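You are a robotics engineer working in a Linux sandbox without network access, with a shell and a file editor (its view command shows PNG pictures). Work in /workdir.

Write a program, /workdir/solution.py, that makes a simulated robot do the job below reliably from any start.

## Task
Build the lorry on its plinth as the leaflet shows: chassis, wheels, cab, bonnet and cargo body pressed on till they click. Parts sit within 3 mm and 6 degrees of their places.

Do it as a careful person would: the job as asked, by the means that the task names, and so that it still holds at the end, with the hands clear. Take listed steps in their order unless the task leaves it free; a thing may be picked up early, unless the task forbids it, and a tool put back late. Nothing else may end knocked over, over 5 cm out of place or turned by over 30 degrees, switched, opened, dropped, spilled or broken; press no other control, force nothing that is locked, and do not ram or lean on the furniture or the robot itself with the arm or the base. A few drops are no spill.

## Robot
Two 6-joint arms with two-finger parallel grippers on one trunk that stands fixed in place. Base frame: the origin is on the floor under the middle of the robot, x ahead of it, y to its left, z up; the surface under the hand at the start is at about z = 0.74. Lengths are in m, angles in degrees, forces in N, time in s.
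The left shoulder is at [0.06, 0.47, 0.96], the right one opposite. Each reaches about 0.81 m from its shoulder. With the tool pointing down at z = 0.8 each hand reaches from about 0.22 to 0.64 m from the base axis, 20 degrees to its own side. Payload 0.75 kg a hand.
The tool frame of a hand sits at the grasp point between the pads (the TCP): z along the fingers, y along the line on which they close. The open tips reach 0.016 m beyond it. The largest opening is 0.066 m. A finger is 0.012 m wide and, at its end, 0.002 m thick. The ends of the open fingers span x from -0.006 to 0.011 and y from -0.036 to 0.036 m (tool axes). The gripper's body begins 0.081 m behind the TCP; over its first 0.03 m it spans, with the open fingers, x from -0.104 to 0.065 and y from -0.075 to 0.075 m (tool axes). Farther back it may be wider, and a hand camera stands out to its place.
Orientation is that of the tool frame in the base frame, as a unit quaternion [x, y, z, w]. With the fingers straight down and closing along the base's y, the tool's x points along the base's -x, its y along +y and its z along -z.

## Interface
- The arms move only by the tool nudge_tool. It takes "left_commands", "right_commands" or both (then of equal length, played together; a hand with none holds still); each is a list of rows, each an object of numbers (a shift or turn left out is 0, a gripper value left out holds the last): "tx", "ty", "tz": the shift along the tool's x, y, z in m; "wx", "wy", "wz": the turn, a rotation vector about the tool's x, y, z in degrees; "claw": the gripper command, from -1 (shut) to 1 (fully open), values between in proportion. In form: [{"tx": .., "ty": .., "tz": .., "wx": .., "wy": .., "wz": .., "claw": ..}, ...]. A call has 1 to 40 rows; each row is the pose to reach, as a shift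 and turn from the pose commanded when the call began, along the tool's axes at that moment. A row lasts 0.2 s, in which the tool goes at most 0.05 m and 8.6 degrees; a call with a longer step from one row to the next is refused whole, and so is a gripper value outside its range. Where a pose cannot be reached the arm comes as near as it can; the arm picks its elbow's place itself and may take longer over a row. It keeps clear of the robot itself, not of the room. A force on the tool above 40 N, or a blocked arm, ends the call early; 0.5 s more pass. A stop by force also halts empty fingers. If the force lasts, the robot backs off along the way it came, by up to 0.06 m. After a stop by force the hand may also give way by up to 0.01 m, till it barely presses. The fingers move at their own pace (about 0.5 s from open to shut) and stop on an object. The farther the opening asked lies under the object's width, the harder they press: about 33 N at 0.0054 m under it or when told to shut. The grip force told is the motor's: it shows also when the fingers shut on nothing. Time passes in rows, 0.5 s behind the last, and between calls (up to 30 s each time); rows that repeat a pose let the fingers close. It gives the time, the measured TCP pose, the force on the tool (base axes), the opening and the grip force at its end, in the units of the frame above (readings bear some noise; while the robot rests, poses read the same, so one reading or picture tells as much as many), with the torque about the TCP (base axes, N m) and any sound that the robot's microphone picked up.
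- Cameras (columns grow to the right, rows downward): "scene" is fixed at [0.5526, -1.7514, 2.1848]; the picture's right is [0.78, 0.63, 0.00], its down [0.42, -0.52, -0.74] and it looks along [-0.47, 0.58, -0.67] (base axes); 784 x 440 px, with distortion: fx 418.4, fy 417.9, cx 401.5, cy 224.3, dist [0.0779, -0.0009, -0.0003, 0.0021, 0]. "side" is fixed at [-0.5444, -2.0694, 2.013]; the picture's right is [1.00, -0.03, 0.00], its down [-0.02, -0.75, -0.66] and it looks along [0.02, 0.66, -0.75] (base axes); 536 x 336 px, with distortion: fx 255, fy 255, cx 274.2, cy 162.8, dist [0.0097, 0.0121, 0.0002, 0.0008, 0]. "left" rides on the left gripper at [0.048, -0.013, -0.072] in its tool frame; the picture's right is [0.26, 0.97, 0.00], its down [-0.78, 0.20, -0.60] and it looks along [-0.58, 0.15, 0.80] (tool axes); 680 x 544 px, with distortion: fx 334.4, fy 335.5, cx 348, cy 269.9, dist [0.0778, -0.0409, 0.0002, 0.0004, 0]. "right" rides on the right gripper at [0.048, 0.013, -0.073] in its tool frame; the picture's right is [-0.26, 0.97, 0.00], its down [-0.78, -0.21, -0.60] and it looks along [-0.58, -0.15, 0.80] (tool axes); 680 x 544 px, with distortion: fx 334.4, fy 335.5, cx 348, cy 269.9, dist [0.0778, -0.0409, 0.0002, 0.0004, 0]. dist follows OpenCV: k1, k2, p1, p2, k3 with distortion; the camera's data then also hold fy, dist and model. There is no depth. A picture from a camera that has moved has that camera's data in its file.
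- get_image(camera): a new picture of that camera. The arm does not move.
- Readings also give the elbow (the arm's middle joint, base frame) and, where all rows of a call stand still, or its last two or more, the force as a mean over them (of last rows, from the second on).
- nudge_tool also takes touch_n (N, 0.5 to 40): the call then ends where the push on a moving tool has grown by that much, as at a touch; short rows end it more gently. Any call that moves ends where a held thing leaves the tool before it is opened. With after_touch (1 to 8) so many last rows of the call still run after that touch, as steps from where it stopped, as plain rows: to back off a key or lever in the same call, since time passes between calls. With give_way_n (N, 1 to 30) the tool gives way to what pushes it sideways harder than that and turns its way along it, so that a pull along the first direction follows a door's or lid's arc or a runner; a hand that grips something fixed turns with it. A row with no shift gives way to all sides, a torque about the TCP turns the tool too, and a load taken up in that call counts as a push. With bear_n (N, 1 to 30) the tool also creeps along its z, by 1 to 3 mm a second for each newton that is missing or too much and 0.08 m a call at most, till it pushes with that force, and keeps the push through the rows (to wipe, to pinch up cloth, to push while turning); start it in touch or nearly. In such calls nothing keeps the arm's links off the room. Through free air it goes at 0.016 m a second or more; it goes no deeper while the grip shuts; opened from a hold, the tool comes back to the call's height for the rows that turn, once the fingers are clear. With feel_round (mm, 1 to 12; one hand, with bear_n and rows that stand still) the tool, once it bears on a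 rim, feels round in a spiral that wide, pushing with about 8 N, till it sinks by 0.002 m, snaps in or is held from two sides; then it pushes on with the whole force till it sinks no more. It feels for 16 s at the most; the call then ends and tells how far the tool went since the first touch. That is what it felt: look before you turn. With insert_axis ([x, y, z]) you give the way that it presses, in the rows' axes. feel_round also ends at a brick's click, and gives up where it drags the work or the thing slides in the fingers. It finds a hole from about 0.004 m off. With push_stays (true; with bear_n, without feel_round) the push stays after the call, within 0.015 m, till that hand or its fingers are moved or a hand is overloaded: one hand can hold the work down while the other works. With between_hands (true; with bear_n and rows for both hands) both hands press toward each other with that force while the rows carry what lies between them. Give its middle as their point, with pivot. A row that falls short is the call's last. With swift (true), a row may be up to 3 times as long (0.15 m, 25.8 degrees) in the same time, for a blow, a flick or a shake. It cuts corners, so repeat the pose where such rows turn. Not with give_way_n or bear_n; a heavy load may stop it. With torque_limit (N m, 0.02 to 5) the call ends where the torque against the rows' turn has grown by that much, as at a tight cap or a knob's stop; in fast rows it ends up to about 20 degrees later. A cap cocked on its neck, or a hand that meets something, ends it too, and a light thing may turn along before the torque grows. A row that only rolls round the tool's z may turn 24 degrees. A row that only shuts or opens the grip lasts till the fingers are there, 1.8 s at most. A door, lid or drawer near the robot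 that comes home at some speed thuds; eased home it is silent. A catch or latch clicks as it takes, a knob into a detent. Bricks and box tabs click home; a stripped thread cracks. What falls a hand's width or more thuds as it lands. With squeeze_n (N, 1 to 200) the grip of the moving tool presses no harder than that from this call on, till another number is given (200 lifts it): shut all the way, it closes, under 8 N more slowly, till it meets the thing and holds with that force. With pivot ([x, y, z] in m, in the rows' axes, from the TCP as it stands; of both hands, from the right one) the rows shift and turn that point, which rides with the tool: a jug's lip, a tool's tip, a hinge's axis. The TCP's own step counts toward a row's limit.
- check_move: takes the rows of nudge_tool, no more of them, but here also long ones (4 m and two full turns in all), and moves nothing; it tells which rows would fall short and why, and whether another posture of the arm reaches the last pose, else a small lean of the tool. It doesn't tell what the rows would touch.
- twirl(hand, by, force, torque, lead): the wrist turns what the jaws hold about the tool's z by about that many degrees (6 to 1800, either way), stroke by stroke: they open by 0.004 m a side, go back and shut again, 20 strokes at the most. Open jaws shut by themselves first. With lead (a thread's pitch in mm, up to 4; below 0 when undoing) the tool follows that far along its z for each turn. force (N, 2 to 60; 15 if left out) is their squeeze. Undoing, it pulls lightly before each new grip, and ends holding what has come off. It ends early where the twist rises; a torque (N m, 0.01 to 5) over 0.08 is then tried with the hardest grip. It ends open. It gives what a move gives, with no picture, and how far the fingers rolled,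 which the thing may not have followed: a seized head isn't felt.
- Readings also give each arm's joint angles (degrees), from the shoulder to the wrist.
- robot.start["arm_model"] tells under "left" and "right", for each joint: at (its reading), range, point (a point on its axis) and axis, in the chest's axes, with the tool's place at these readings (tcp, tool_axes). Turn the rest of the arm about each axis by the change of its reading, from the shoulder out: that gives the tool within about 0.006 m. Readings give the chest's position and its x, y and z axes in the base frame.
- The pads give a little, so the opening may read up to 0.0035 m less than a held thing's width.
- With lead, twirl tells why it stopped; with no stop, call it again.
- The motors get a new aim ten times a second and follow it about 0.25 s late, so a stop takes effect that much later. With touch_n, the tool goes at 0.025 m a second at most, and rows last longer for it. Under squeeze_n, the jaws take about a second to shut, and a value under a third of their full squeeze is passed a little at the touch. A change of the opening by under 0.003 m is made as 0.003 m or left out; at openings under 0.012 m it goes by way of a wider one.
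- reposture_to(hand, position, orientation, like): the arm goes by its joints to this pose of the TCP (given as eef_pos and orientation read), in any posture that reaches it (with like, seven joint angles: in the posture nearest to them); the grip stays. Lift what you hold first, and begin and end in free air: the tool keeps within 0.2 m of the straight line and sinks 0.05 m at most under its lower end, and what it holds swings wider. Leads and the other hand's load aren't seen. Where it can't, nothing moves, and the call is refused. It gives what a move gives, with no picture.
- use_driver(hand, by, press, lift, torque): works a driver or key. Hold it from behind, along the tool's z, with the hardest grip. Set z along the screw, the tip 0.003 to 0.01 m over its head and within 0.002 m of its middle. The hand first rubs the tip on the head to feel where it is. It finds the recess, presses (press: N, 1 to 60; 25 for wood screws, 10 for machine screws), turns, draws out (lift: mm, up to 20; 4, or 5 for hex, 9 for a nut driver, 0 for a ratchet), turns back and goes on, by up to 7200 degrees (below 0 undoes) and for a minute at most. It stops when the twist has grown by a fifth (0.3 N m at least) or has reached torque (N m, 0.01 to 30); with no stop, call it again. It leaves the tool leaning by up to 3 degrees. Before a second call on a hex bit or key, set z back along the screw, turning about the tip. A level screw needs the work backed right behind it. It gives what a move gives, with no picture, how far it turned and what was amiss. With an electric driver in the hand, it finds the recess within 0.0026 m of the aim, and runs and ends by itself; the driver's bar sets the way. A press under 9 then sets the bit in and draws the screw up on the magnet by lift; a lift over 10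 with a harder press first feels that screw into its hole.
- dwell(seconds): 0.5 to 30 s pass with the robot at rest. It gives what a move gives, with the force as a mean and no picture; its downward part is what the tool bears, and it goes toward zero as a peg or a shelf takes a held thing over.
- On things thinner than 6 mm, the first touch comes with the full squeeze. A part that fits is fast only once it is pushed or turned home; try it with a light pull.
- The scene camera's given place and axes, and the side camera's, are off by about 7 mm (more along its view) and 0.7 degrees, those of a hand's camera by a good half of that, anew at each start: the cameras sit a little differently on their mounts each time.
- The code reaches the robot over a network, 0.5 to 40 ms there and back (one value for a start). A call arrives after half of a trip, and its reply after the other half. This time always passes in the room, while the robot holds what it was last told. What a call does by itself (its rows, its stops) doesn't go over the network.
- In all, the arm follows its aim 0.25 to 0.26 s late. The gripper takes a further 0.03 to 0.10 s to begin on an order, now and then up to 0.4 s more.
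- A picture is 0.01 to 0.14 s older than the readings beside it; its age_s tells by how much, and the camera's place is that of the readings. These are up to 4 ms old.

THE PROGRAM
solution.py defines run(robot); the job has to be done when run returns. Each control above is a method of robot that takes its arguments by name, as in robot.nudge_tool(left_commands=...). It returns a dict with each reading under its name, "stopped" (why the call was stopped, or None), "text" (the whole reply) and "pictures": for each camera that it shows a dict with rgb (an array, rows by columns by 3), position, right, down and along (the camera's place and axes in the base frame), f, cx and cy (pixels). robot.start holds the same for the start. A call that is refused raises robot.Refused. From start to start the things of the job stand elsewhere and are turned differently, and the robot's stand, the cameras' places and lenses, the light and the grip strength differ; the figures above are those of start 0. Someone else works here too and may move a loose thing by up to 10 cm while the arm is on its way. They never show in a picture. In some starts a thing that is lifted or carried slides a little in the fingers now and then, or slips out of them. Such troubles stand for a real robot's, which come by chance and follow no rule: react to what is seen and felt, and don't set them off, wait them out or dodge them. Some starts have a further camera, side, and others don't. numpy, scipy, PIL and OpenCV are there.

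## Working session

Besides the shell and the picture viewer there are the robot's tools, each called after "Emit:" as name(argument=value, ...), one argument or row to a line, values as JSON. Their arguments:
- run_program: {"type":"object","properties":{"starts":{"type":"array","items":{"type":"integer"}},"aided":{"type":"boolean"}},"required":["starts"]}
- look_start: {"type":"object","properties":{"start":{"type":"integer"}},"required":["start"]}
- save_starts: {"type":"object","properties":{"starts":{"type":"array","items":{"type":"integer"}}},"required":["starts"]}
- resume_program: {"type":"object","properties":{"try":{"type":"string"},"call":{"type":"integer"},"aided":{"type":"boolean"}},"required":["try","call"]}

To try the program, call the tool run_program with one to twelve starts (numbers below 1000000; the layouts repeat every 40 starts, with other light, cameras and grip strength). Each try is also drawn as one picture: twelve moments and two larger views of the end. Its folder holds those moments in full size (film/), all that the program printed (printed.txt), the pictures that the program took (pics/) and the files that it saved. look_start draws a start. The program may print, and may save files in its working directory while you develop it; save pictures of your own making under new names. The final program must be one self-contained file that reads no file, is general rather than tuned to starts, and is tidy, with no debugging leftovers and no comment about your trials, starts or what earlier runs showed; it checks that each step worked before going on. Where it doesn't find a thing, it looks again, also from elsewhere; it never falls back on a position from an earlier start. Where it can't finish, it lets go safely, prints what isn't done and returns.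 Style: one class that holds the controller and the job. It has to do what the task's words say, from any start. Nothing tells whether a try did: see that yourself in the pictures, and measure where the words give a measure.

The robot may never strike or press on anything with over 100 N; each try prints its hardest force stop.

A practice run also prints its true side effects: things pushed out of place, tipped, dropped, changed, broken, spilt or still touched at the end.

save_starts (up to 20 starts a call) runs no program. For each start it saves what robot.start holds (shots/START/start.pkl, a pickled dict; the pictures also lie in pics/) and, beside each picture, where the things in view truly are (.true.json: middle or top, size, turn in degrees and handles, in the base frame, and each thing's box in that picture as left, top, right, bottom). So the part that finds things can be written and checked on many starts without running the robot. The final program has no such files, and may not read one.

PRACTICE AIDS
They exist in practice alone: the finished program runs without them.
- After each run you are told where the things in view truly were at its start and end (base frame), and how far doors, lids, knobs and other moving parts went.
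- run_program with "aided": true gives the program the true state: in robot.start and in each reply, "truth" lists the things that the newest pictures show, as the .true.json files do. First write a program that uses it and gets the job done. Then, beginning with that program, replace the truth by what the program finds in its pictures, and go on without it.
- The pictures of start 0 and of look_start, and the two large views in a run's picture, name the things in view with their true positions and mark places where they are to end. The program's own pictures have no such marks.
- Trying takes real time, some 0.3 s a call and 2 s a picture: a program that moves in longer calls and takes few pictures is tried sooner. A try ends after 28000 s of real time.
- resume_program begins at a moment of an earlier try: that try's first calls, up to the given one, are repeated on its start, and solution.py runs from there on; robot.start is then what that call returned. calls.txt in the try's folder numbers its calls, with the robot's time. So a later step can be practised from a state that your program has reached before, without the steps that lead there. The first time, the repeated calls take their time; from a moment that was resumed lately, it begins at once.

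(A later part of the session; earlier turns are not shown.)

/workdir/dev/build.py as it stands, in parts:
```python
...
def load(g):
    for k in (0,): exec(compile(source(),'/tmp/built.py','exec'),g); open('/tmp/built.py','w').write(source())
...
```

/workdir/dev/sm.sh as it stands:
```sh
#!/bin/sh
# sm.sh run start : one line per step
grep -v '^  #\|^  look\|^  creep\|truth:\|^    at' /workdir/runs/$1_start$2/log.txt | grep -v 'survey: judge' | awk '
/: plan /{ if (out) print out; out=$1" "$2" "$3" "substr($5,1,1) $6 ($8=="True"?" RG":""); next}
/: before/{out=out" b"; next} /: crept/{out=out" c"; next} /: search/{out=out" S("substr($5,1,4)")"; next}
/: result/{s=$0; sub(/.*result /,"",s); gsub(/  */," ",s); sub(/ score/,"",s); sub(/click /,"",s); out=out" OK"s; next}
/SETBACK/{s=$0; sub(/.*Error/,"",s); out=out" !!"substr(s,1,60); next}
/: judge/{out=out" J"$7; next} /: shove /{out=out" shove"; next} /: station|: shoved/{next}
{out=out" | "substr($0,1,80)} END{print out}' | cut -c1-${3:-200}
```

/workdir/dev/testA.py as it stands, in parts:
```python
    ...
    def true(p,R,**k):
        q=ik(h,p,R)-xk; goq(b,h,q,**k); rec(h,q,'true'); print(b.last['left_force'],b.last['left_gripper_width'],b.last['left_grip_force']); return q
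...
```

```bash
cd /workdir; n=$(grep -n ' 4 wheel: plan' runs/024_start7/log.txt | head -1 | cut -d: -f1); tail -n +$n runs/024_start7/log.txt | cut -c1-190 | head -120
```

```text
  510 4 wheel: plan right 1.5 regrasp False [12.5  0.  -0.4] [  -0. -105.   -0.]
  #355 nudge_ r n2 [0. 0. 0.] F[-0.1 -0.5 -0.2] w64.0 g0 
  #356 nudge_ r n35 [-289.5  114.  -170.3] F[-1.6 -1.3 -0.2] w64.0 g0 
  look [69] tool [ 1.2 -0.5  0.3] plinth [-0.2  0.1  0. ] left:0.41/85 righ:0.70/705 plin:0.52/804 whee:0.25/66 whee:0.59/411 cab:0.52/139 bonn:0.40/136 stee:0.22/49 roof:0.59/91 carg:0.62/4
  #359 nudge_ r n5 [ 0.6  0.1 23.7] F[-0.3  0.8 -1. ] w64.0 g0 
  look [70] tool [ 0.2 -0.2 -0.1] plinth [-0.1  0.   0. ] left:0.45/75 righ:0.69/715 plin:0.52/831 whee:0.25/72 whee:0.54/485 cab:0.52/112 bonn:0.51/110 stee:0.25/42 seat:0.52/41 roof:0.62/9
  #362 nudge_ r n4 [ 1.8 -0.5 19.6] F[ 1.4 -0.2 -0.2] w64.0 g0 
  #363 nudge_ r n3 [ 0.5 -0.1  0.1] F[ 0.  -0.3 -0.2] w64.0 g0 
  look [71] tool [-0.1 -0.   0.1] plinth [-0.  0.  0.] left:0.45/44 righ:0.64/683 plin:0.53/801 whee:0.31/68 whee:0.49/526 cab:0.55/61 bonn:0.59/70 roof:0.56/101 carg:0.61/431 drum:0.57/68
  #366 nudge_ r n2 [0. 0. 0.] F[-0.6  0.2  0.8] w51.9 g30 
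  #367 nudge_ r n5 [ -9.7  10.4 -26.5] F[-0.7 -0.4  0.6] w51.9 g29 
  #368 nudge_ r n21 [-316.   -67.4  107.4] F[-0.7 -0.9  0.3] w51.9 g29 
  look [72] tool [-0.5  0.2 -0.6] plinth [ 0.1  1.2 -0.1] hand [0.8 0.  0.  0.2 0.2 0.5] left:0.27/43 righ:0.81/45 plin:0.59/848 whee:0.47/601 cab:0.55/249 bonn:0.45/380 stee:0.31/109 seat:0
  #371 nudge_ l n2 [0. 0. 0.] F[ 1.1 -0.4  1.2] w65.5 g0 
  #372 nudge_ l n15 [-171.  -309.2  135.6] F[-0.5 -0.4 -0.4] w65.5 g0 
  544 4 wheel: search wheel from 0.45 [0. 0. 0.] [0. 0. 0.]
  look [73, 74] tool [0.1 0.1 0.4] plinth [-0.1 -0.4  0. ] hand [-0.8  0.1  1.2  0.2  1.4  0.1] left:0.63/133 righ:0.58/148 plin:0.54/1874 whee:0.44/528 whee:0.45/851 cab:0.56/248 bonn:0.47/
  #376 nudge_ r n3 [-11.1   1.    1.9] F[-2.  -2.8 -0.1] w51.9 g29 
  #377 nudge_ r n3 [-0.2 -0.1 -0.3] F[ 1.9  3.3 -1.3] w51.9 g29 
  #378 nudge_ r n3 [ 0.  -0.1 -0.3] F[-0.3 -1.3  0.2] w51.9 g29 
  #379 nudge_ r n3 [-0.  -0.1 -0.3] F[ 1.   1.8 -0.1] w51.9 g29 
  look [75, 76] tool [-0.1  0.1 -0.1] plinth [ 0.   0.1 -0. ] hand [ 0.   0.  -0.1  0.1  0.   0. ] left:0.58/153 righ:0.57/73 plin:0.53/1846 whee:0.43/827 cab:0.53/253 bonn:0.42/418 stee:0.2
  552 4 wheel: before [-1.8  0.9 16.8] [ 0.1  0.3 -0. ]
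  #383 nudge_ r n3 [-0.1 -0.1 -0.1] F[2.6 2.7 2.2] w51.9 g29 
  #384 nudge_ r n3 [-0.2 -0.2 -0.3] F[ 1.5  1.8 -0.7] w51.9 g29 
  creep e10 n32 (left/aside/press) 15.4/1.2/0 14.3/1.2/0 13.1/0.8/0 12.5/0.9/0 12.0/0.7/1 11.7/0.2/0 10.5/1.3/0 10.5/1.2/1 10.3/0.6/2 9.5/0.1/1 9.1/0.3/2 6.4/0.1/0 3.2/0.2/0 0.5/0.3/0 0.4/1.
  580 4 wheel: search wheel from 0.41 [0. 0. 0.] [0. 0. 0.]
  look [77, 78] tool [ 0.  -0.1 -0.8] plinth [0.3 0.2 0.1] hand [-0.3 -0.1  0.5  0.1 -0.1  0. ] left:0.61/131 righ:0.55/83 plin:0.54/1709 whee:0.42/785 cab:0.55/276 bonn:0.42/428 stee:0.24/1
  580 4 wheel: crept [-0.8  0.1  2.3] [-0.2  0.9  0.1]
  #421 nudge_ l n2 [0. 0. 0.] F[ 3.9 -0.8  0.3] w0.0 g22 
  #422 nudge_ l n24 [-72.6  56.2  71.2] F[ 0.6  0.1 -0.7] w0.0 g23 
  look [79] tool [-0.9 -0.2  0.2] plinth [-0.1  0.  -0. ] left:0.70/90 plin:0.54/479 chas:0.45/364 whee:0.37/266
  #425 nudge_ l n5 [-1.2  9.6 29.6] F[-3.5  2.3  0.4] w0.0 g23 
  #426 nudge_ l n3 [-0.  -0.2 -0.1] F[ 2.5 -2.2 -0.3] w0.0 g23 
  #427 nudge_ l n3 [-0.1 -0.1 -0.3] F[-3.1  1.   0.2] w0.0 g23 
  #428 nudge_ l n3 [-0.1 -0.2 -0.3] F[-3.   1.3 -0.8] w0.0 g23 
  look [80] tool [-0.6 -0.4 -0. ] plinth [-0. -0. -0.] plin:0.51/361 chas:0.40/261 whee:0.34/185
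  #431 nudge_ l n3 [0.2 1.3 3.1] F[-3.   2.2  0. ] w0.0 g23 
  #432 nudge_ l n3 [ 5.1 19.7 20.9] F[ 8.9 -4.4 11.8] w0.0 g23 
  #433 nudge_ l n3 [ 1.6 -0.5  4.6] F[ 1.   0.6 14.6] w0.0 g23 
  #434 nudge_ l n3 [-2.1  8.1  5.8] F[-2.7  1.2 17.7] w0.0 g23 
  #435 nudge_ l n3 [4.4 6.6 6.8] F[ 7.7 -3.9 21.8] w0.0 g23 
  #436 nudge_ r n3 [-27.   -3.1 -21.8] F[ 1.5 -8.4 -0.9] w51.9 g29 
  #437 nudge_ r n3 [-10.4   5.   -4.4] F[ -1.2 -17.7 -10.3] w51.9 g29 
  #438 nudge_ r n3 [ 5.2 15.8 11.7] F[  2.5 -15.8  -1. ] w51.9 g29 
  #439 nudge_ r n3 [-15.4   1.6 -10.1] F[  0.5 -23.4  -8.5] w51.9 g29 heard: snap
  #440 nudge_ r n1 [ 38.7 -19.6  12.6] F[ 3.3 -1.5  0.3] w51.9 g29 heard: pop
  614 4 wheel: search wheel from 0.43 [0. 0. 0.] [0. 0. 0.]
  look [81] tool [-0.2  0.   0.4] plinth [-0.5  0.6 -0. ] hand [ 1.4  0.  -1.6 -0.1 -0.7 -0.4] plin:0.58/669 whee:0.43/604 cab:0.56/187 bonn:0.42/415 stee:0.25/113 seat:0.53/86
  #443 nudge_ r n2 [0. 0. 0.] F[-0.7 -2.9 -0.7] w64.0 g0 
  #444 nudge_ r n6 [  3.7   2.1 -43.2] F[0.  0.  0.4] w64.0 g0 
  look [82] tool [-0.4 -0.4 -1.8] plinth [ 0.3 -0.3  0.1] left:0.49/202 plin:0.53/1182 whee:0.45/488 radi:0.39/65 cab:0.57/165 bonn:0.47/379 stee:0.29/96 seat:0.42/48 seat:0.53/72
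  #447 nudge_ r n2 [0. 0. 0.] F[-0.5  0.8  0.7] w0.0 g22 
  #448 nudge_ r n40 [ 24.  -34.   13.7] F[-3.6 -2.4 -0.7] w0.0 g21 
  look [83] tool [ 1.4  0.3 -0.1] plinth [ 0.1 -0.4  0.1] left:0.51/53 plin:0.54/1411 whee:0.45/418
  #451 nudge_ r n5 [-18.9   2.6  21.5] F[-1.3 -0.5  0.3] w0.0 g22 
  #452 nudge_ r n3 [-0.2 -0.1  0.3] F[ 2.7  2.8 -0.6] w0.0 g22 
  #453 nudge_ r n3 [ 0.2  0.  -0.2] F[ 2.3  3.1 -0.6] w0.0 g22 
  #454 nudge_ r n3 [-0.2  0.2  0.3] F[-2.  -1.6  0.9] w0.0 g22 
  look [84] tool [0.  0.  0.2] plinth [-0.3 -0.1 -0.1] righ:0.43/51 plin:0.53/1139 whee:0.50/539
  #457 nudge_ r n3 [ 3.1 -1.1  2.6] F[-1.  -0.1 -0.6] w0.0 g22 
  #458 nudge_ r n3 [ 0.2 -0.3  0.3] F[-1.  -0.2 -0.5] w0.0 g21 
  #459 nudge_ r n3 [ 0.1 -0.2 -0.2] F[-0.8 -0.4 -1. ] w0.0 g22 
  #460 nudge_ r n3 [ 0.1 -0.1 -0.2] F[-0.7 -0.6 -0.7] w0.0 g22 
  #461 nudge_ r n3 [ 22.2 -15.8  -1.9] F[ -1.8 -10.   -0.9] w0.0 g22 
  #462 nudge_ r n3 [  7.4 -12.7   6.1] F[ -2.7 -22.5   0. ] w0.0 g22 
  #464 nudge_ r n3 [-3.9  2.  -3.5] F[-2.2 -1.9 -0.1] w0.0 g22 
  #465 nudge_ r n5 [ 18.5  -4.6 -20.1] F[-3.3 -2.3  0.2] w0.0 g22 
  look [85] tool [-0.   0.1 -0.3] plinth [-0.4 -0.6  0.2] left:0.61/81 plin:0.61/1444 whee:0.58/331
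  #468 nudge_ l n2 [ -7.7 -30.  -40.2] F[ 2.3 -0.1  4.3] w0.0 g23 
  #469 nudge_ l n3 [ 0.5 -1.5 -4.6] F[ 1.3 -1.1 -0.5] w0.0 g23 
  #470 nudge_ l n5 [  2.   -6.8 -27.1] F[ 2.4 -1.5 -1. ] w0.0 g22 
  #471 nudge_ l n20 [  72.5  312.3 -328.5] F[-0.7 -0.3 -0.4] w0.0 g23 
  #472 nudge_ r n24 [-249.5  -69.6 -486.4] F[ 0.4 -0.2  0.4] w0.0 g22 
  #473 nudge_ l n2 [0. 0. 0.] F[-0.7 -0.8 -0.4] w0.0 g23 
  #474 nudge_ l n19 [-125.8 -326.9  232.3] F[-1.6  0.9 -0.2] w0.0 g23 
  look [86] tool [ 0.1 -0.2 -0.2] plinth [-0.3  0.3  0. ] left:0.52/155 plin:0.57/401
  #477 nudge_ l n5 [ 2.1  5.1 30.8] F[-1.   0.3 -0.2] w0.0 g23 
  #478 nudge_ l n3 [-0.  -0.   0.2] F[-1.9  2.3  0.2] w0.0 g22 
  #479 nudge_ l n3 [-0.1 -0.1  0.2] F[ 1.2  1.6 -1.2] w0.0 g22 
  look [87] tool [0.  0.3 0.6] plinth [ 0.5  0.  -0.1] left:0.38/107 plin:0.57/179 chas:0.44/97
  #482 nudge_ l n3 [0.3 0.3 3.2] F[0.1 0.5 1. ] w0.0 g22 
  #483 nudge_ l n3 [ 6.7 15.  18.9] F[ 2.6 -2.6 11.4] w0.0 g23 
  #484 nudge_ l n3 [1.6 1.3 3.5] F[ 2.5 -0.8 16.2] w0.0 g23 
  #485 nudge_ l n3 [-1.7  3.9  3.9] F[-0.5 -1.9 14.6] w0.0 g23 
  #486 nudge_ l n3 [6.7 1.5 4.4] F[ 3.5 -2.1 23.3] w0.0 g23 
  #488 nudge_ l n3 [ 0.2 -0.7 -5.1] F[-0.8  0.2 -0.9] w0.0 g23 
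  #489 nudge_ l n5 [ -1.1  -3.6 -28. ] F[ 3.  -2.7 -0.1] w0.0 g23 
  #490 nudge_ l n19 [ -24.3  313.9 -279. ] F[1.3 0.5 1.5] w0.0 g22 
  690 4 wheel: result [1.  0.4 0.6] score 0.00 click False 
        truth: est-true rel. plinth [185.2 -82.8   1. ] tilt 90 (plinth [ 2.9 -4.3  0.4])
  690 4 wheel: SETBACK RuntimeError('the wheel is not seated') 
    at persist><lambda>>fit>confirm
  #491 nudge_ l n2 [0. 0. 0.] F[-0.8  0.6 -0.8] w65.5 g0 
  #492 nudge_ l n20 [-129.5 -416.2   68.2] F[-1.9  0.7  0. ] w65.5 g0 
  look [88] tool [-1.   0.1 -0.1] plinth [0.1 0.  0. ] left:0.60/151 righ:0.58/266 plin:0.64/945 wind:0.61/146 roof:0.60/205 drum:0.48/82 tail:0.60/67
  #495 nudge_ l n26 [ -7.2 103.4  24.3] F[-0.4  0.4  0.2] w65.5 g0 
  look [89] tool [-0.3 -0.2 -0.7] plinth [-0.  0.  0.] left:0.71/183 righ:0.47/558 plin:0.53/1801 whee:0.43/236 wind:0.47/127 roof:0.60/147 carg:0.42/100 drum:0.52/68 drum:0.58/56 whee:0.43/
  #498 nudge_ l n16 [ 65.4  62.  102.5] F[ 2.5 -3.7  1.6] w65.5 g0 
  look [90] tool [ 0.6 -0.3 -0.4] plinth [-0.  0. -0.] left:0.65/283 righ:0.58/241 plin:0.58/1173 whee:0.42/143 engi:0.46/83 cab:0.54/426 bonn:0.47/361 stee:0.44/105 seat:0.59/89 seat:0.46/7
  711 4 wheel: judge wheel found True sure False at [503.1  41.7 781.2] up [ 9.  4. -0.] | 734(c568 s0.58 n586) 247(c294 s0.39 n458) 143(c185 s0.38 n213) 140(c233 s0.32 n356) 
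  #501 nudge_ l n2 [0. 0. 0.] F[-0.2  0.6 -1.4] w65.5 g0 
  #502 nudge_ l n15 [-33.5   3.4  40.2] F[ 1.3 -1.3 -0.2] w65.5 g0 
  look [91] tool [-0.3 -0.1  0. ] plinth [-0.1 -0.  -0. ] left:0.71/61 righ:0.51/142 plin:0.59/877 roof:0.66/233
  #505 nudge_ l n14 [-15.9  24.    4.6] F[ 0.5  0.4 -0.9] w65.5 g0 
  look [92] tool [-0.2 -0.   0.4] plinth [-0.1  0.  -0. ] righ:0.47/362 plin:0.52/832 wind:0.44/114 roof:0.55/174 carg:0.43/231 drum:0.28/68 tail:0.28/70
  #508 nudge_ l n28 [-36.7 -52.4   4.8] F[ 3.2 -4.4 -0.2] w65.5 g0 
  look [93] tool [-0.6 -0.5  0.4] plinth [-0.1 -0.   0. ] left:0.64/269 righ:0.49/142 plin:0.59/1945 whee:0.43/259 engi:0.50/83 roof:0.53/202
  731 4 wheel: judge wheel found True sure True at [502.8  41.6 781.5] up [ 9.  4. -0.] | 1577(c1311 s0.60 n889) 453(c859 s0.29 n890) 233(c511 s0.28 n699) 232(c655 s0.23 n627) 
  731 4 wheel: plan right 2.6 regrasp False [-12.5  -0.   -0.4] [142.8   0.  109.6]
  #511 nudge_ l n36 [-315.1 -363.  -131.9] F[-0.9 -0.2 -1. ] w65.5 g0 
  #512 nudge_ r n2 [0. 0. 0.] F[ 0.  -0.6 -1.3] w65.5 g0 
  #513 nudge_ r n26 [-145.1  494.3  208.5] F[1.2 2.2 0.8] w65.5 g0 
  look [94] tool [ 0.5 -0.1 -1.4] plinth [0. 0. 0.] left:0.47/189 plin:0.61/753 whee:0.46/495 radi:0.38/73 cab:0.58/303 bonn:0.51/376 stee:0.35/100 seat:0.41/48 seat:0.54/72
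  #516 nudge_ r n5 [ 1.4 -2.  24.3] F[ 1.1  2.  -0.1] w65.5 g0 
  look [95] tool [ 0.1 -0.4  0.1] plinth [ 0.  0. -0.] left:0.27/116 plin:0.56/818 whee:0.45/556 cab:0.57/308 bonn:0.45/447 stee:0.27/108 seat:0.47/42 seat:0.52/80
  #519 nudge_ r n4 [-0.2 -1.  19.6] F[1.  1.1 0.4] w65.5 g0 
  look [96] tool [0.1 0.  0.4] plinth [ 0.  0. -0.] plin:0.53/837 whee:0.39/604 cab:0.55/274 bonn:0.43/408 stee:0.28/115 seat:0.45/47 seat:0.55/84
  #522 nudge_ r n2 [0. 0. 0.] F[-0.2 -1.1  0.4] w51.9 g29 
  #523 nudge_ r n5 [26.6 -4.6 -6.8] F[2.4 2.5 2.1] w51.9 g29 heard: pop
```

```bash
cd /workdir; for s in 1 2 3 5 6 7 9 20 24; do echo "== $s"; grep -o 'heard: [a-z ,]*' runs/024_start$s/log.txt | sort | uniq -c | tr '\n' ';'; echo; done; grep -h 'heard' runs/02[34]*/log.txt runs/017*/log.txt| sed 's/.*heard/heard/' | cut -c1-80 | sort | uniq -c | sort -rn | head -20
```

```text
== 1
      2 heard: snap;
== 2
      1 heard: thud ;
== 3
      2 heard: pop;      6 heard: snap;
== 5
      1 heard: pop;      4 heard: snap;      1 heard: snap, pop;
== 6
      2 heard: snap;
== 7
      2 heard: pop;      6 heard: snap;
== 9
      2 heard: snap;
== 20
      5 heard: snap;
== 24
      2 heard: snap;
     68 heard: snap
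      8 heard: pop
      2 heard: thud
      1 heard: thud | stopped in row 6 (left hand): the held thing left the tool; the co
      1 heard: thud | stopped in row 5 (left hand): the held thing left the tool; the co
      1 heard: snap, pop
```

```bash
cd /workdir; python3 - <<'E'
import json,glob,collections
C=collections.defaultdict(list)
for s in range(40):
    seen={}
    for f in glob.glob(f'shots/{s}/pics/*.true.json'):
        for t in json.load(open(f))['things']:
            if 'centre' in t: seen[(t['name'],tuple(t['centre']))]=t
    out=[f"{t['name'].replace('lorry ','')}:{t['tilt']}" for t in seen.values() if t.get('tilt',0)>12 and not (t['name']=='lorry wheel' and abs(t['centre'][2]-0.774)<0.003)]
    sp=[(t['name'],t['tilt'],t['centre']) for t in seen.values() if 'spare' in t['name']]
    print(s,out,sp)
E
python3 - <<'E'
import pickle
c=pickle.load(open('/workdir/runs/024_start7/calls.pkl','rb'))
for n,name,k,r in c:
    if 435<=n<=440 or 460<=n<=464: print(n,r['right_eef_pos'],r['right_force'],r['right_joint angles'])
E
```

```text
0 [] []
1 [] []
2 ['radiator:90'] []
3 ['engine:14'] []
4 [] []
5 [] []
6 ['oil drum:90'] []
7 [] []
8 ['seat:90'] []
9 [] []
10 ['radiator:90'] []
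11 ['seat:90'] []
12 ['seat:90', 'oil drum:66'] []
13 ['seat:90', 'seat:90', 'cab:90'] []
14 ['seat:90', 'oil drum:66'] []
15 ['seat:90'] []
16 ['seat:90', 'seat:21'] []
17 ['seat:90'] []
18 ['seat:21'] []
19 ['radiator:96'] []
20 ['seat:121'] []
21 ['seat:19'] []
22 ['seat:90'] []
23 [] []
24 ['seat:90', 'oil drum:65'] []
25 ['engine:19', 'radiator:90', 'seat:18'] []
26 ['steering column:83'] []
27 ['steering column:84', 'cab:90'] []
28 ['seat:19'] []
29 ['oil drum:90'] []
30 ['seat:90'] []
31 ['seat:90', 'steering column:82'] []
32 [] []
33 ['radiator:90'] []
34 ['seat:20', 'oil drum:90'] []
35 ['seat:90', 'steering column:84'] []
36 ['seat:20'] []
37 ['radiator:90'] []
38 ['seat:90'] []
39 ['seat:90'] []
435 [0.4992, 0.0343, 0.7892] [0.1, -1.8, 2.5] [52.0, 59.2, 0.0, 50.8, -15.6, 41.2, -23.3]
436 [0.4989, 0.0347, 0.7895] [1.5, -8.4, -0.9] [52.0, 59.1, 0.0, 50.9, -15.3, 41.1, -23.5]
437 [0.4986, 0.0352, 0.7906] [-1.2, -17.7, -10.3] [52.0, 59.1, 0.0, 50.7, -15.1, 41.3, -23.5]
438 [0.4988, 0.0354, 0.7902] [2.5, -15.8, -1.0] [52.0, 59.1, 0.0, 50.8, -15.3, 41.1, -22.9]
439 [0.4985, 0.0368, 0.7924] [0.5, -23.4, -8.5] [52.0, 59.2, 0.0, 50.3, -14.8, 41.4, -23.8]
440 [0.4987, 0.0364, 0.7911] [3.3, -1.5, 0.3] [51.9, 59.3, 0.0, 50.3, -14.4, 41.6, -24.1]
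460 [0.5059, 0.0089, 0.7925] [-0.7, -0.6, -0.7] [39.2, 56.1, 0.0, 61.1, 46.1, 38.6, 118.3]
461 [0.5046, 0.0127, 0.7961] [-1.8, -10.0, -0.9] [39.4, 56.0, 0.0, 60.7, 46.4, 38.9, 118.1]
462 [0.5087, 0.0127, 0.8001] [-2.7, -22.5, 0.0] [39.3, 56.0, 0.0, 59.9, 45.4, 39.0, 119.3]
463 [0.509, 0.0121, 0.7999] [1.1, -0.8, 0.1] [39.2, 56.0, 0.0, 59.8, 45.1, 39.1, 119.3]
464 [0.5086, 0.0075, 0.7975] [-2.2, -1.9, -0.1] [38.9, 55.5, 0.0, 61.3, 46.0, 38.6, 118.0]
```

```bash
cd /workdir; python3 - <<'E'
import json,glob,collections
names=collections.Counter()
for s in range(40):
    seen={}
    for f in glob.glob(f'shots/{s}/pics/*.true.json'):
        for t in json.load(open(f))['things']:
            if 'centre' in t: seen[(t['name'],tuple(t['centre']))]=t
    for t in seen.values(): names[t['name']]+=1
    print(s,[(t['tilt'],t['centre']) for t in seen.values() if 'wheel' in t['name'] and abs(t['centre'][2]-0.774)>0.003], len(seen))
print(names)
E
sh dev/sm.sh 024 1 260; sh dev/sm.sh 024 24 260; sh dev/sm.sh 024 6 260
```

```text
0 [] 16
1 [] 16
2 [] 16
3 [] 16
4 [] 16
5 [] 16
6 [] 16
7 [] 16
8 [] 16
9 [] 16
10 [] 16
11 [] 16
12 [] 16
13 [] 16
14 [] 16
15 [] 16
16 [] 16
17 [] 16
18 [] 16
19 [] 16
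20 [] 16
21 [] 16
22 [] 16
23 [] 16
24 [] 16
25 [] 16
26 [] 16
27 [] 16
28 [] 16
29 [] 16
30 [] 16
31 [] 16
32 [] 16
33 [] 16
34 [] 16
35 [] 16
36 [] 16
37 [] 16
38 [] 16
39 [] 16
Counter({'lorry seat': 79, 'oil drum': 78, 'slate plinth': 40, 'lorry engine': 40, 'lorry radiator': 40, 'lorry windscreen': 40, 'cab roof': 40, 'lorry fuel tank': 40, 'tailgate': 40, 'lorry chassis': 40, 'lorry cab': 40, 'lorry bonnet': 40, 'cargo body': 40, 'steering column': 39, 'lorry wheel': 4})
94 0 chassis: l0.6 b c OK[0.4 0.4 0.2] 0.67 True 
181 14 tank: l0.7 b c OK[ 0.1 -0.1 0.8] 0.62 False 
251 15 cargo: l2.4 b S(carg) c b c b c OK[0.5 0.2 0.5] 0.58 True  JTrue
474 16 drum: l3.0 b S(drum) c OK[0.2 0.8 1.3] 0.55 False 
550 17 drum: r2.9 S(drum) b S(drum) c S(drum) OK[0.4 0.7 1.4] 0.40 False 
622 18 wheel: r34.2 RG !!('the wheel is not where it was')  JTrue JTrue
692 18 wheel: r34.0 RG S(whee) S(whee) JTrue
761 18 wheel: r34.5 RG
805 18 wheel: r34.6 RG
851 18 wheel: r34.6 RG !!('the wheel is not where it was')  JTrue JTrue
931 18 wheel: r34.5 RG
 shove
188 0 chassis: l0.7 b c OK[0.5 0.8 0.3] 0.63 True 
248 14 tank: l0.9 b c OK[ 0.4 -0.3 0.8] 0.68 False 
334 15 cargo: l2.0 !!('stopped in row 5 (left hand): the held thing left the tool JTrue JTrue
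423 15 cargo: l2.5 b c OK[0.6 0.6 1.1] 0.63 True 
527 16 drum: r4.8 S(drum) S(drum) b S(drum) c S(drum) OK[0.4 0.6 0.6] 0.43 False  JTrue
634 17 drum: r7.8 RG !!('the drum is not where it was')  JTrue JTrue
727 17 drum: r7.8 RG !!('the drum is not where it was')  JTrue JTrue
825 17 drum: r7.8 RG
885 17 drum: l3.2 S(drum) S(drum) b S(drum) c OK[0.3 0.8 1.2] 0.49 False 
957 18 wheel: r33.9 RG S(whee) S(whee) JTrue
1038 18 wheel: r33.9 RG S(whee) S(whee) JTrue
1110 18 wheel: r34.5 RG S(whee) S(whee)
1160 18 wheel: r34.5 RG S(whee) S(whee)
1204 18 wheel: r34.5 RG !!('the wheel is not where it was')  | Traceback (most recent call last): |   File "solution.py", line 1954, in persist |     action() |     ~~~~~~^^ |   File "solution.py", line 1974, in <lambda> |     if not self.persist(lambda: self.
 shove
191 0 chassis: l0.5 b c OK[ 0.2 -0. 0.9] 0.67 True 
258 14 tank: linf !!('no way to grasp the tank')  JTrue
298 14 tank: l2.9 b c OK[0.4 0.2 0.3] 0.60 False 
357 15 cargo: l1.1 S(carg) b c OK[2.4 0.4 0.4] 0.65 True 
448 16 drum: r5.5 S(drum) S(drum) b S(drum) c S(drum) OK[0.2 0.6 0.6] 0.41 False 
528 17 drum: r9.8 RG !!('the drum is not where it was')  JTrue JTrue
595 17 drum: linf !!('no way to grasp the drum')  JTrue
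626 17 drum: linf !!('no way to grasp the drum')  | Traceback (most recent call last): |   File "solution.py", line 1954, in persist |     action() |     ~~~~~~^^ |   File "solution.py", line 1974, in <lambda> |     if not self.persist(lambda: self.fit(index),
```

```bash
cd /workdir; for f in runs/0{13,17,24}_start*; do echo -n "$f "; grep 'survey: judge wheel' $f/log.txt | tail -1 | sed 's/.*judge wheel//' | cut -c1-170; done 2>/dev/null; n=$(grep -n ' 18 wheel: plan' runs/024_start1/log.txt | head -1 | cut -d: -f1); tail -n +$n runs/024_start1/log.txt | grep -v '^  #' | cut -c1-170 | head -50
```

```text
runs/013_start11  found True sure True at [ 602.3 -300.2  757.9] up [-0. -0. 10.] | 2179(c1669 s0.68 n1225) 402(c57 s0.63 n1081) -69(c-2 s0.09 n336) -80(c0 s0.13 n466) 
runs/013_start13  found True sure True at [ 281.3 -300.5  756.2] up [ 0. -3. 10.] | 1325(c1009 s0.64 n850) 302(c93 s0.59 n747) 48(c144 s0.26 n509) -78(c-197 s0.14 n485) 
runs/013_start17  found True sure True at [ 287.1 -240.6  756.9] up [-2. -2. 10.] | 1859(c1429 s0.65 n1119) 385(c88 s0.61 n992) -118(c-1 s0.03 n438) -126(c0 s0.04 n491) 
runs/013_start20  found True sure True at [ 535.7 -356.7  773.9] up [ 0. 10. -0.] | 1332(c1073 s0.63 n787) 
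runs/013_start24  found True sure True at [ 556.1 -355.7  757.1] up [ 0.  0. 10.] | 1599(c1156 s0.71 n1006) 363(c32 s0.68 n896) -57(c-1 s0.23 n822) -80(c-59 s0.20 n787) 
runs/013_start27  found True sure True at [ 425.8 -300.2  757.7] up [-0. -0. 10.] | 2308(c1829 s0.66 n1202) -110(c-1 s0.04 n422) -111(c1 s0.05 n447) -116(c-4 s0.03 n425) 
runs/013_start28  found True sure True at [ 234.7 -239.6  757.3] up [-0.  0. 10.] | 1326(c1073 s0.59 n780) 7(c100 s0.19 n265) 3(c133 s0.17 n295) -17(c104 s0.14 n277) 
runs/013_start3  found True sure True at [ 251.8 -222.9  757.2] up [ 0. -0. 10.] | 1585(c1238 s0.64 n921) 2(c90 s0.18 n247) -10(c110 s0.17 n316) -28(c97 s0.14 n319) 
runs/013_start36  found True sure True at [ 395.3 -238.4  757.3] up [ 0. -0. 10.] | 1484(c1105 s0.63 n1066) 263(c17 s0.57 n946) 162(c304 s0.30 n706) -117(c-7 s0.07 n519) 
runs/013_start5  found True sure True at [ 453.3 -246.   757.8] up [ 0.  0. 10.] | 2158(c1615 s0.71 n1221) -87(c-23 s0.05 n354) -89(c0 s0.03 n327) -127(c0 s0.03 n478) 
runs/013_start6  found True sure True at [ 305.9 -284.5  757.7] up [ 0. -0. 10.] | 1674(c1308 s0.64 n986) 297(c62 s0.58 n864) -40(c7 s0.23 n609) -57(c1 s0.18 n484) 
runs/013_start9  found True sure True at [ 383.8 -315.   774.7] up [ 0. 10. -0.] | 1119(c922 s0.59 n676) 
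runs/017_start1  found True sure True at [ 327.  -272.6  757.3] up [-0.  0. 10.] | 1907(c1440 s0.71 n1054) 401(c87 s0.64 n939) 4(c223 s0.17 n473) -25(c146 s0.16 n495) 
runs/017_start13  found True sure True at [ 281.8 -301.   755.9] up [ 1.  2. 10.] | 1296(c994 s0.63 n840) 302(c92 s0.59 n744) 65(c179 s0.26 n506) -69(c-17 s0.17 n530) 
runs/017_start2  found True sure True at [ 401.3 -248.8  757.6] up [ 0.  0. 10.] | 2906(c2227 s0.73 n1432) 555(c86 s0.68 n1257) -145(c0 s0.04 n566) -160(c0 s0.03 n583) 
runs/017_start20  found True sure True at [ 375.5 -255.1  752.9] up [-2. -1. 10.] | 987(c649 s0.64 n952) 234(c-8 s0.59 n829) -84(c-95 s0.15 n558) -102(c-73 s0.13 n614) 
runs/017_start24  found True sure True at [ 556.3 -356.3  757. ] up [ 0. -0. 10.] | 1609(c1155 s0.72 n1016) 329(c23 s0.66 n870) -37(c20 s0.24 n803) -37(c31 s0.24 n826) 
runs/017_start3  found True sure True at [ 252.6 -222.9  756.6] up [ 0. -0. 10.] | 1616(c1259 s0.65 n928) -9(c48 s0.18 n206) -17(c112 s0.15 n314) -19(c85 s0.16 n297) 
runs/017_start5  found True sure True at [ 453.8 -246.5  757.4] up [ 0.  0. 10.] | 2183(c1649 s0.70 n1234) 386(c-10 s0.66 n1107) -86(c0 s0.08 n394) -118(c0 s0.02 n424) 
runs/017_start7  found True sure True at [ 274.3 -219.9  757.8] up [-0. -0. 10.] | 1441(c1161 s0.64 n728) 202(c35 s0.56 n661) -98(c47 s0.09 n507) -118(c57 s0.07 n558) 
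runs/024_start1  found True sure True at [ 326.9 -272.6  757.2] up [-0.  0. 10.] | 1865(c1417 s0.69 n1047) 380(c74 s0.63 n938) -126(c0 s0.06 n533) -127(c-0 s0.05 n511) 
runs/024_start2  found True sure True at [ 401.3 -249.   757.5] up [ 0.  0. 10.] | 2905(c2230 s0.73 n1432) 539(c81 s0.68 n1246) -105(c0 s0.08 n494) -111(c0 s0.07 n503) 
runs/024_start20  found True sure True at [ 375.5 -254.9  753.2] up [-0.  2. 10.] | 1085(c752 s0.63 n951) -64(c-2 s0.02 n234) -97(c-170 s0.13 n558) -111(c-27 s0.09 n517) 
runs/024_start24  found True sure True at [ 556.2 -356.2  757.2] up [ 0. -0. 10.] | 1610(c1174 s0.70 n1002) 343(c37 s0.67 n855) -2(c56 s0.26 n795) -131(c-4 s0.07 n562) 
runs/024_start3  found True sure True at [ 252.1 -222.6  756.7] up [ 0. -0. 10.] | 1620(c1273 s0.64 n929) 13(c220 s0.15 n314) 13(c104 s0.19 n213) 12(c136 s0.17 n248) 
runs/024_start5  found True sure True at [ 453.7 -246.4  757.5] up [-0. -0. 10.] | 2193(c1650 s0.71 n1233) 379(c-5 s0.65 n1091) -199(c2 s0.08 n938) -226(c0 s0.04 n873) 
runs/024_start6  found True sure True at [ 306.2 -284.6  757.4] up [-0. -0. 10.] | 1647(c1297 s0.62 n988) 281(c66 s0.55 n877) -89(c0 s0.17 n710) -115(c0 s0.10 n595) 
runs/024_start7  found True sure True at [ 274.3 -220.1  757.7] up [-0. -0. 10.] | 1465(c1185 s0.64 n745) 208(c30 s0.57 n665) -96(c0 s0.03 n361) -108(c0 s0.03 n395) 
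runs/024_start9  found True sure True at [ 323.3 -198.7  757.4] up [-0. -0. 10.] | 1941(c1471 s0.70 n1076) 387(c83 s0.63 n937) -114(c0 s0.09 n541) -125(c0 s0.06 n519) 
  622 18 wheel: plan right 34.2 regrasp True [ 3.6  0.  12. ] [  0. 180.   0.]
  look [93] tool [-0.2 -0.1  0.2] plinth [0. 0. 0.] righ:0.73/512 plin:0.65/73 whee:0.60/310 whee:0.57/221 wind:0.76/186 roof:0.69/183 whee:0.04/593 tail:0.72/143
  639 18 wheel: SETBACK RuntimeError('the wheel is not where it was') 
    at persist><lambda>>fit>pick
  look [94] tool [-0.   0.7  0.3] plinth [ 0. -0. -0.] righ:0.68/577 plin:0.60/788 whee:0.65/188 whee:0.65/154 cab:0.57/57 wind:0.68/85 roof:0.72/144 tail:0.68/71
  look [95] tool [ 0.7 -0.  -0.1] plinth [-0.  0. -0.] left:0.73/77 righ:0.80/389 plin:0.68/598 whee:0.61/142 whee:0.45/225 radi:0.56/48 engi:0.51/78 cab:0.53/49 bonn:0.5
  look [96] tool [-0.5 -0.2  0.3] plinth [ 0.  0. -0.] righ:0.73/309 whee:0.65/172 whee:0.71/100 roof:0.76/49
  674 18 wheel: judge wheel found True sure False at [ 378.5 -295.8  757.5] up [ 0. -0. 10.] | 1599(c1211 s0.71 n861) 440(c166 s0.68 n756) -50(c-3 s0.09 n235) -82(c-7 s0.
  look [97] tool [-0.  -0.1 -0.2] plinth [-0. -0. -0.] righ:0.75/430 whee:0.66/141 whee:0.63/272 wind:0.79/183 roof:0.72/195 tail:0.71/136
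  look [98] tool [ 0.3 -0.2  0.1] plinth [-0. -0. -0.] left:0.43/44 righ:0.80/361 plin:0.62/1100 whee:0.64/287 engi:0.48/72 cab:0.49/47 bonn:0.52/175 seat:0.59/50 wind:0.
  look [99] tool [-0.3  0.1 -0.3] plinth [0. 0. 0.] righ:0.70/285 whee:0.53/219 whee:0.67/191
  692 18 wheel: judge wheel found True sure True at [ 378.6 -295.8  756.8] up [ 0.  0. 10.] | 4006(c3438 s0.65 n1386) 929(c575 s0.60 n1228) -147(c-584 s0.15 n1004) -151(c
  692 18 wheel: plan right 34.0 regrasp True [-3.6 -0.  12. ] [180.   0.   0.]
  look [100] tool [-0.1 -0.3 -0.2] plinth [-0.  0. -0.] righ:0.76/370 plin:0.66/266 whee:0.65/404 wind:0.81/59 roof:0.70/201 whee:0.67/593 tail:0.74/75
  look [101] tool [ 0.2 -0.2  0.1] plinth [-0.  0. -0.] righ:0.70/295 plin:0.67/165 whee:0.60/317 wind:0.81/59 roof:0.71/213 whee:0.61/671 tail:0.73/79
  look [102] tool [-0.3 -0.1 -0.3] plinth [-0. -0.  0.] righ:0.69/306 plin:0.66/85 whee:0.57/188 roof:0.69/202 whee:0.57/710 tail:0.72/82
  717 18 wheel: search wheel from 0.35 [0. 0. 0.] [0. 0. 0.]
  look [103] tool [-0.2  0.1 -0.2] plinth [-0. -0. -0.] hand [-0.4 -0.   0.2  0.   0.2 -0. ] whee:0.35/710
  creep e0 n11 (left/aside/press) 4.4/0.9/0 4.3/0.9/0 3.9/0.5/1 2.6/0.5/0 1.3/0.5/0 0.3/1.0/0 -0.7/0.8/0 -0.6/0.2/1 -0.6/0.2/2 -0.8/0.6/2 -0.9/0.7/3
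  732 18 wheel: search wheel from 0.40 [0. 0. 0.] [0. 0. 0.]
  look [104] tool [0.1 0.1 0.1] plinth [-0. -0. -0.] whee:0.39/586
  look [105] tool [-0.6 -0.  -0.8] plinth [-0. -0. -0.] righ:0.78/134
  look [106] tool [ 1.1  0.6 -1. ] plinth [-0.1 -0.8 -0.1] righ:0.73/491 plin:0.74/145 whee:0.50/41 wind:0.55/117 roof:0.58/122 tail:0.54/82
  look [107] tool [-0.5  0.2 -0. ] plinth [ 0. -0.  0.] righ:0.76/186
  761 18 wheel: judge wheel found True sure True at [ 461.8 -540.6  748.7] up [ 0. -0. 10.] | 3402(c3066 s0.54 n1396) 556(c396 s0.48 n1210) -153(c-137 s0.15 n1014) -188(c
  761 18 wheel: plan right 34.5 regrasp True [ 7.9  0.  11.7] [  -0.  -157.5   -0. ]
  look [108] tool [ 0.2 -0.8 -0.8] plinth [-0. -0. -0.] righ:0.69/168 whee:0.56/484
  look [109] tool [ 0.4 -0.1 -0.1] plinth [-0. -0.  0.] righ:0.61/133 whee:0.58/545
  look [110] tool [ 0.4  0.  -0.2] plinth [-0. -0.  0.] righ:0.54/67 whee:0.55/580
  look [111] tool [-0.1  0.3 -0. ] plinth [0. 0. 0.] hand [-0.4  0.   0.3 -0.1  2.2 -0.1] whee:0.50/585
  creep e0 n14 (left/aside/press) 4.4/0.3/0 4.1/0.2/1 3.7/0.1/1 2.2/0.3/0 1.7/0.6/0 1.2/0.7/0 0.0/0.6/0 -0.2/0.8/-1 -0.6/0.9/-1 -0.8/0.9/0 -1.0/1.0/0 -1.0/0.9/1 -1.0/1.0/
  look [112] tool [-0.3 -0.3 -0.1] plinth [-0. -0. -0.] whee:0.50/478
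  805 18 wheel: plan right 34.6 regrasp True [-7.9 -0.  11.7] [176.5   0.   35.1]
  look [113] tool [-0.1 -0.2 -0.4] plinth [-0. -0. -0.] righ:0.68/114 whee:0.57/480
  look [114] tool [ 0.4 -0.1 -0.1] plinth [ 0. -0.  0.] righ:0.61/78 whee:0.58/549
  look [115] tool [-0.3 -0.1  0.3] plinth [-0.  0.  0.] whee:0.54/585
  look [116] tool [-0.   0.2 -0.1] plinth [0. 0. 0.] hand [-0.4 -0.   0.5 -0.2  2.7 -0.1] whee:0.48/585
  creep e0 n18 (left/aside/press) 3.3/0.7/0 3.3/0.8/1 3.3/1.2/2 2.8/1.2/1 2.6/1.2/0 2.1/0.4/-0 1.4/0.8/0 1.3/0.7/1 1.1/0.7/1 0.3/0.3/0 0.3/0.4/1 0.2/0.6/2 0.1/0.6/3 -0.6/
  look [117] tool [-0.1  0.2 -0.2] plinth [ 0. -0. -0.] whee:0.47/479
  851 18 wheel: plan right 34.6 regrasp True [-1.3  0.  14.5] [  0.  157.5   0. ]
  look [118] tool [0.1 0.  0.2] plinth [ 0.  0. -0.] whee:0.36/536
  look [119] tool [-0.   0.2 -0. ] plinth [ 0. -0.  0.] whee:0.31/569
  look [120] tool [ 0.1  0.2 -0.1] plinth [0. 0. 0.] whee:0.26/564
  865 18 wheel: SETBACK RuntimeError('the wheel is not where it was') 
    at persist><lambda>>fit>pick
  look [121] tool [-0.3  0.5 -0.5] plinth [-0. -0. -0.] righ:0.73/254 wind:0.60/108 tail:0.62/62
  look [122] tool [ 1.   0.1 -1.1] plinth [-0.4 -0.3 -0.2] left:0.45/42 righ:0.73/397 plin:0.62/597 whee:0.70/116 engi:0.49/54 bonn:0.27/64 wind:0.55/104 roof:0.65/108 ta
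  look [123] tool [-0.2 -0.2  0.3] plinth [0. 0. 0.] righ:0.74/387 whee:0.47/181 whee:0.51/177
  898 18 wheel: judge wheel found True sure False at [ 461.2 -541.   749.2] up [-0. -0. 10.] | 1168(c895 s0.60 n832) 187(c15 s0.54 n728) -63(c-71 s0.19 n551) -112(c105 s0
  look [124] tool [-0.7 -0.4 -0.9] plinth [ 0. -0. -0.] righ:0.79/137
```

```bash
cd /workdir; n=$(grep -n ' 17 drum: plan' runs/024_start6/log.txt | head -1 | cut -d: -f1); tail -n +$n runs/024_start6/log.txt | grep -v '^  #' | sed 's/tool.*plinth \[[^]]*\]//' | cut -c1-190 | head -24; n=$(grep -n ' 17 drum: plan' runs/024_start24/log.txt | head -1 | cut -d: -f1); tail -n +$((n-8)) runs/024_start24/log.txt | grep -v '^  #' | sed 's/tool.*plinth \[[^]]*\]//' | grep -o '^ *[0-9]\+ .*\|^  look \[[0-9, ]*\]\|drum:[0-9./]*' | cut -c1-170 | tr '\n' ' ' | sed 's/ \+\([0-9]\+ 1[78]\)/\n\1/g' | head -20
```

```text
  528 17 drum: plan right 9.8 regrasp True [-12.4  -0.   19. ] [135.3   0.  118.7]
  look [75]  righ:0.81/81 plin:0.53/1167 whee:0.46/64 whee:0.58/75 bonn:0.54/286 stee:0.23/49 roof:0.60/220 drum:0.40/80 drum:0.08/104
  546 17 drum: SETBACK RuntimeError('the drum is not where it was') 
    at persist><lambda>>fit>pick
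  look [76]  left:0.69/41 righ:0.63/162 plin:0.57/1075 roof:0.60/200
  look [77]  left:0.67/146 righ:0.73/131 plin:0.59/1237 whee:0.54/132 radi:0.65/56 engi:0.53/110 bonn:0.58/308 stee:0.39/102 roof:0.73/191
  look [78]  righ:0.57/504 plin:0.60/1054 whee:0.28/64 whee:0.47/163 wind:0.48/139 roof:0.53/255 whee:0.60/190 tail:0.54/89
  574 17 drum: judge drum found True sure False at [498.9 -31.5 754.3] up [9. 5. 0.] | 667(c780 s0.45 n222) 641(c776 s0.43 n236) 115(c354 s0.20 n183) 68(c277 s0.18 n197) 
  look [79]  righ:0.60/448 plin:0.50/526 wind:0.58/126 roof:0.67/324 tail:0.60/82
  look [80]  righ:0.65/53 plin:0.54/1043 roof:0.73/356
  look [81]  righ:0.59/368 plin:0.64/269 wind:0.47/173 roof:0.55/262 tail:0.50/112
  595 17 drum: judge drum found True sure True at [498.9 -31.5 754.4] up [ 9.  5. -0.] | 1478(c2272 s0.35 n351) 1394(c2253 s0.34 n389) 363(c1336 s0.16 n315) 221(c1139 s0.13 n347) 
  595 17 drum: plan left inf regrasp False [ 3.6  0.  42. ] [  0. 180.   0.]
  595 17 drum: SETBACK RuntimeError('no way to grasp the drum') 
    at persist><lambda>>fit
  look [82]  righ:0.60/431 plin:0.51/562 wind:0.58/114 roof:0.67/322 tail:0.60/80
  look [83]  righ:0.67/54 plin:0.54/1030 roof:0.73/353
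  look [84]  righ:0.59/365 plin:0.63/285 wind:0.46/175 roof:0.55/266 tail:0.51/113
  626 17 drum: judge drum found True sure True at [498.9 -31.5 754.3] up [ 9.  5. -0.] | 1500(c2285 s0.36 n350) 1431(c2268 s0.34 n392) 348(c1330 s0.16 n340) 223(c1158 s0.13 n355) 
  626 17 drum: plan left inf regrasp False [ 3.6  0.  42. ] [  0. 180.   0.]
  626 17 drum: SETBACK RuntimeError('no way to grasp the drum') 
    at persist><lambda>>fit
Traceback (most recent call last):
  File "solution.py", line 1954, in persist
  look [81]   look [82]   look [83]
634 17 drum: judge drum found True sure True at [482.1 -40.1 761.1] up [8. 4. 4.] | 1583(c1819 s0.46 n369) 1389(c1779 s0.42 n386) 281(c1080 s0.16 n271) 32(c854 s0.07 n3
634 17 drum: plan right 7.8 regrasp True [-11.4   0.   35.1] [ 0.  97.5  0. ]   look [84] drum:0.45/58 drum:0.47/167   look [85] drum:0.35/183   look [86] drum:0.29/202
656 17 drum: SETBACK RuntimeError('the drum is not where it was')    look [87]   look [88]   look [89]
695 17 drum: judge drum found True sure False at [482.  -40.  761.3] up [8. 4. 4.] | 765(c743 s0.52 n227) 641(c720 s0.46 n246) 162(c531 s0.18 n166) 39(c224 s0.16 n183)    look [90]   look [91]   look [92]
727 17 drum: judge drum found True sure True at [482.  -40.3 761.1] up [8. 4. 4.] | 1528(c1783 s0.45 n370) 481(c1404 s0.20 n313) 241(c1035 s0.15 n285) 4(c766 s0.06 n318
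727 17 drum: plan right 7.8 regrasp True [11.4 -0.  35.1] [-135.3   -0.   118.7]   look [93] drum:0.48/163   look [94] drum:0.33/181   look [95] drum:0.29/201
753 17 drum: SETBACK RuntimeError('the drum is not where it was')    look [96]   look [97]   look [98]
792 17 drum: judge drum found True sure False at [482.  -40.1 761.2] up [8. 4. 4.] | 793(c763 s0.53 n231) 655(c737 s0.46 n248) 118(c477 s0.16 n177) 6(c372 s0.08 n219)    look [99]   look [100]   look [101]
825 17 drum: judge drum found True sure True at [481.9 -40.2 761.2] up [8. 4. 4.] | 1642(c1876 s0.46 n372) 1430(c1842 s0.42 n397) 267(c1072 s0.16 n304) -10(c806 s0.05 n
825 17 drum: plan right 7.8 regrasp True [12.   0.  26.4] [ -0. -90.  -0.]   look [102] drum:0.44/150   look [103] drum:0.44/168   look [104] drum:0.43/177   look [105] drum:0.51/153   look [106] drum:0.59/139
885 17 drum: plan left 3.2 regrasp False [ 5.9 -0.  41. ] [-166.3   -0.    68.9]   look [107] drum:0.64/162   look [108] drum:0.59/177   look [109] drum:0.54/180
923 17 drum: search drum from 0.43 [0. 0. 0.] [0. 0. 0.]   look [110] drum:0.29/109 drum:0.43/132
930 17 drum: search drum from 0.42 [0. 0. 0.] [0. 0. 0.]   look [111, 112] drum:0.35/148 drum:0.42/231   look [113, 114] drum:0.38/131 drum:0.44/204
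936 17 drum: before [-0.4 -0.1 14.7] [0.1 0.2 0.1]
951 17 drum: search drum from 0.42 [0. 0. 0.] [0. 0. 0.]   look [115, 116] drum:0.39/71 drum:0.42/140
951 17 drum: crept [-0.3  0.1  0.5] [-0.5  0.1 -0.1]   look [117, 118] drum:0.44/160 drum:0.49/184
957 17 drum: result [0.3 0.8 1.2] score 0.49 click False
957 18 wheel: plan right 33.9 regrasp True [ 3.6  0.  12. ] [  0. 180.   0.]   look [119]   look [120]   look [121]
990 18 wheel: search wheel from 0.40 [0. 0. 0.] [0. 0. 0.]   look [122]
```

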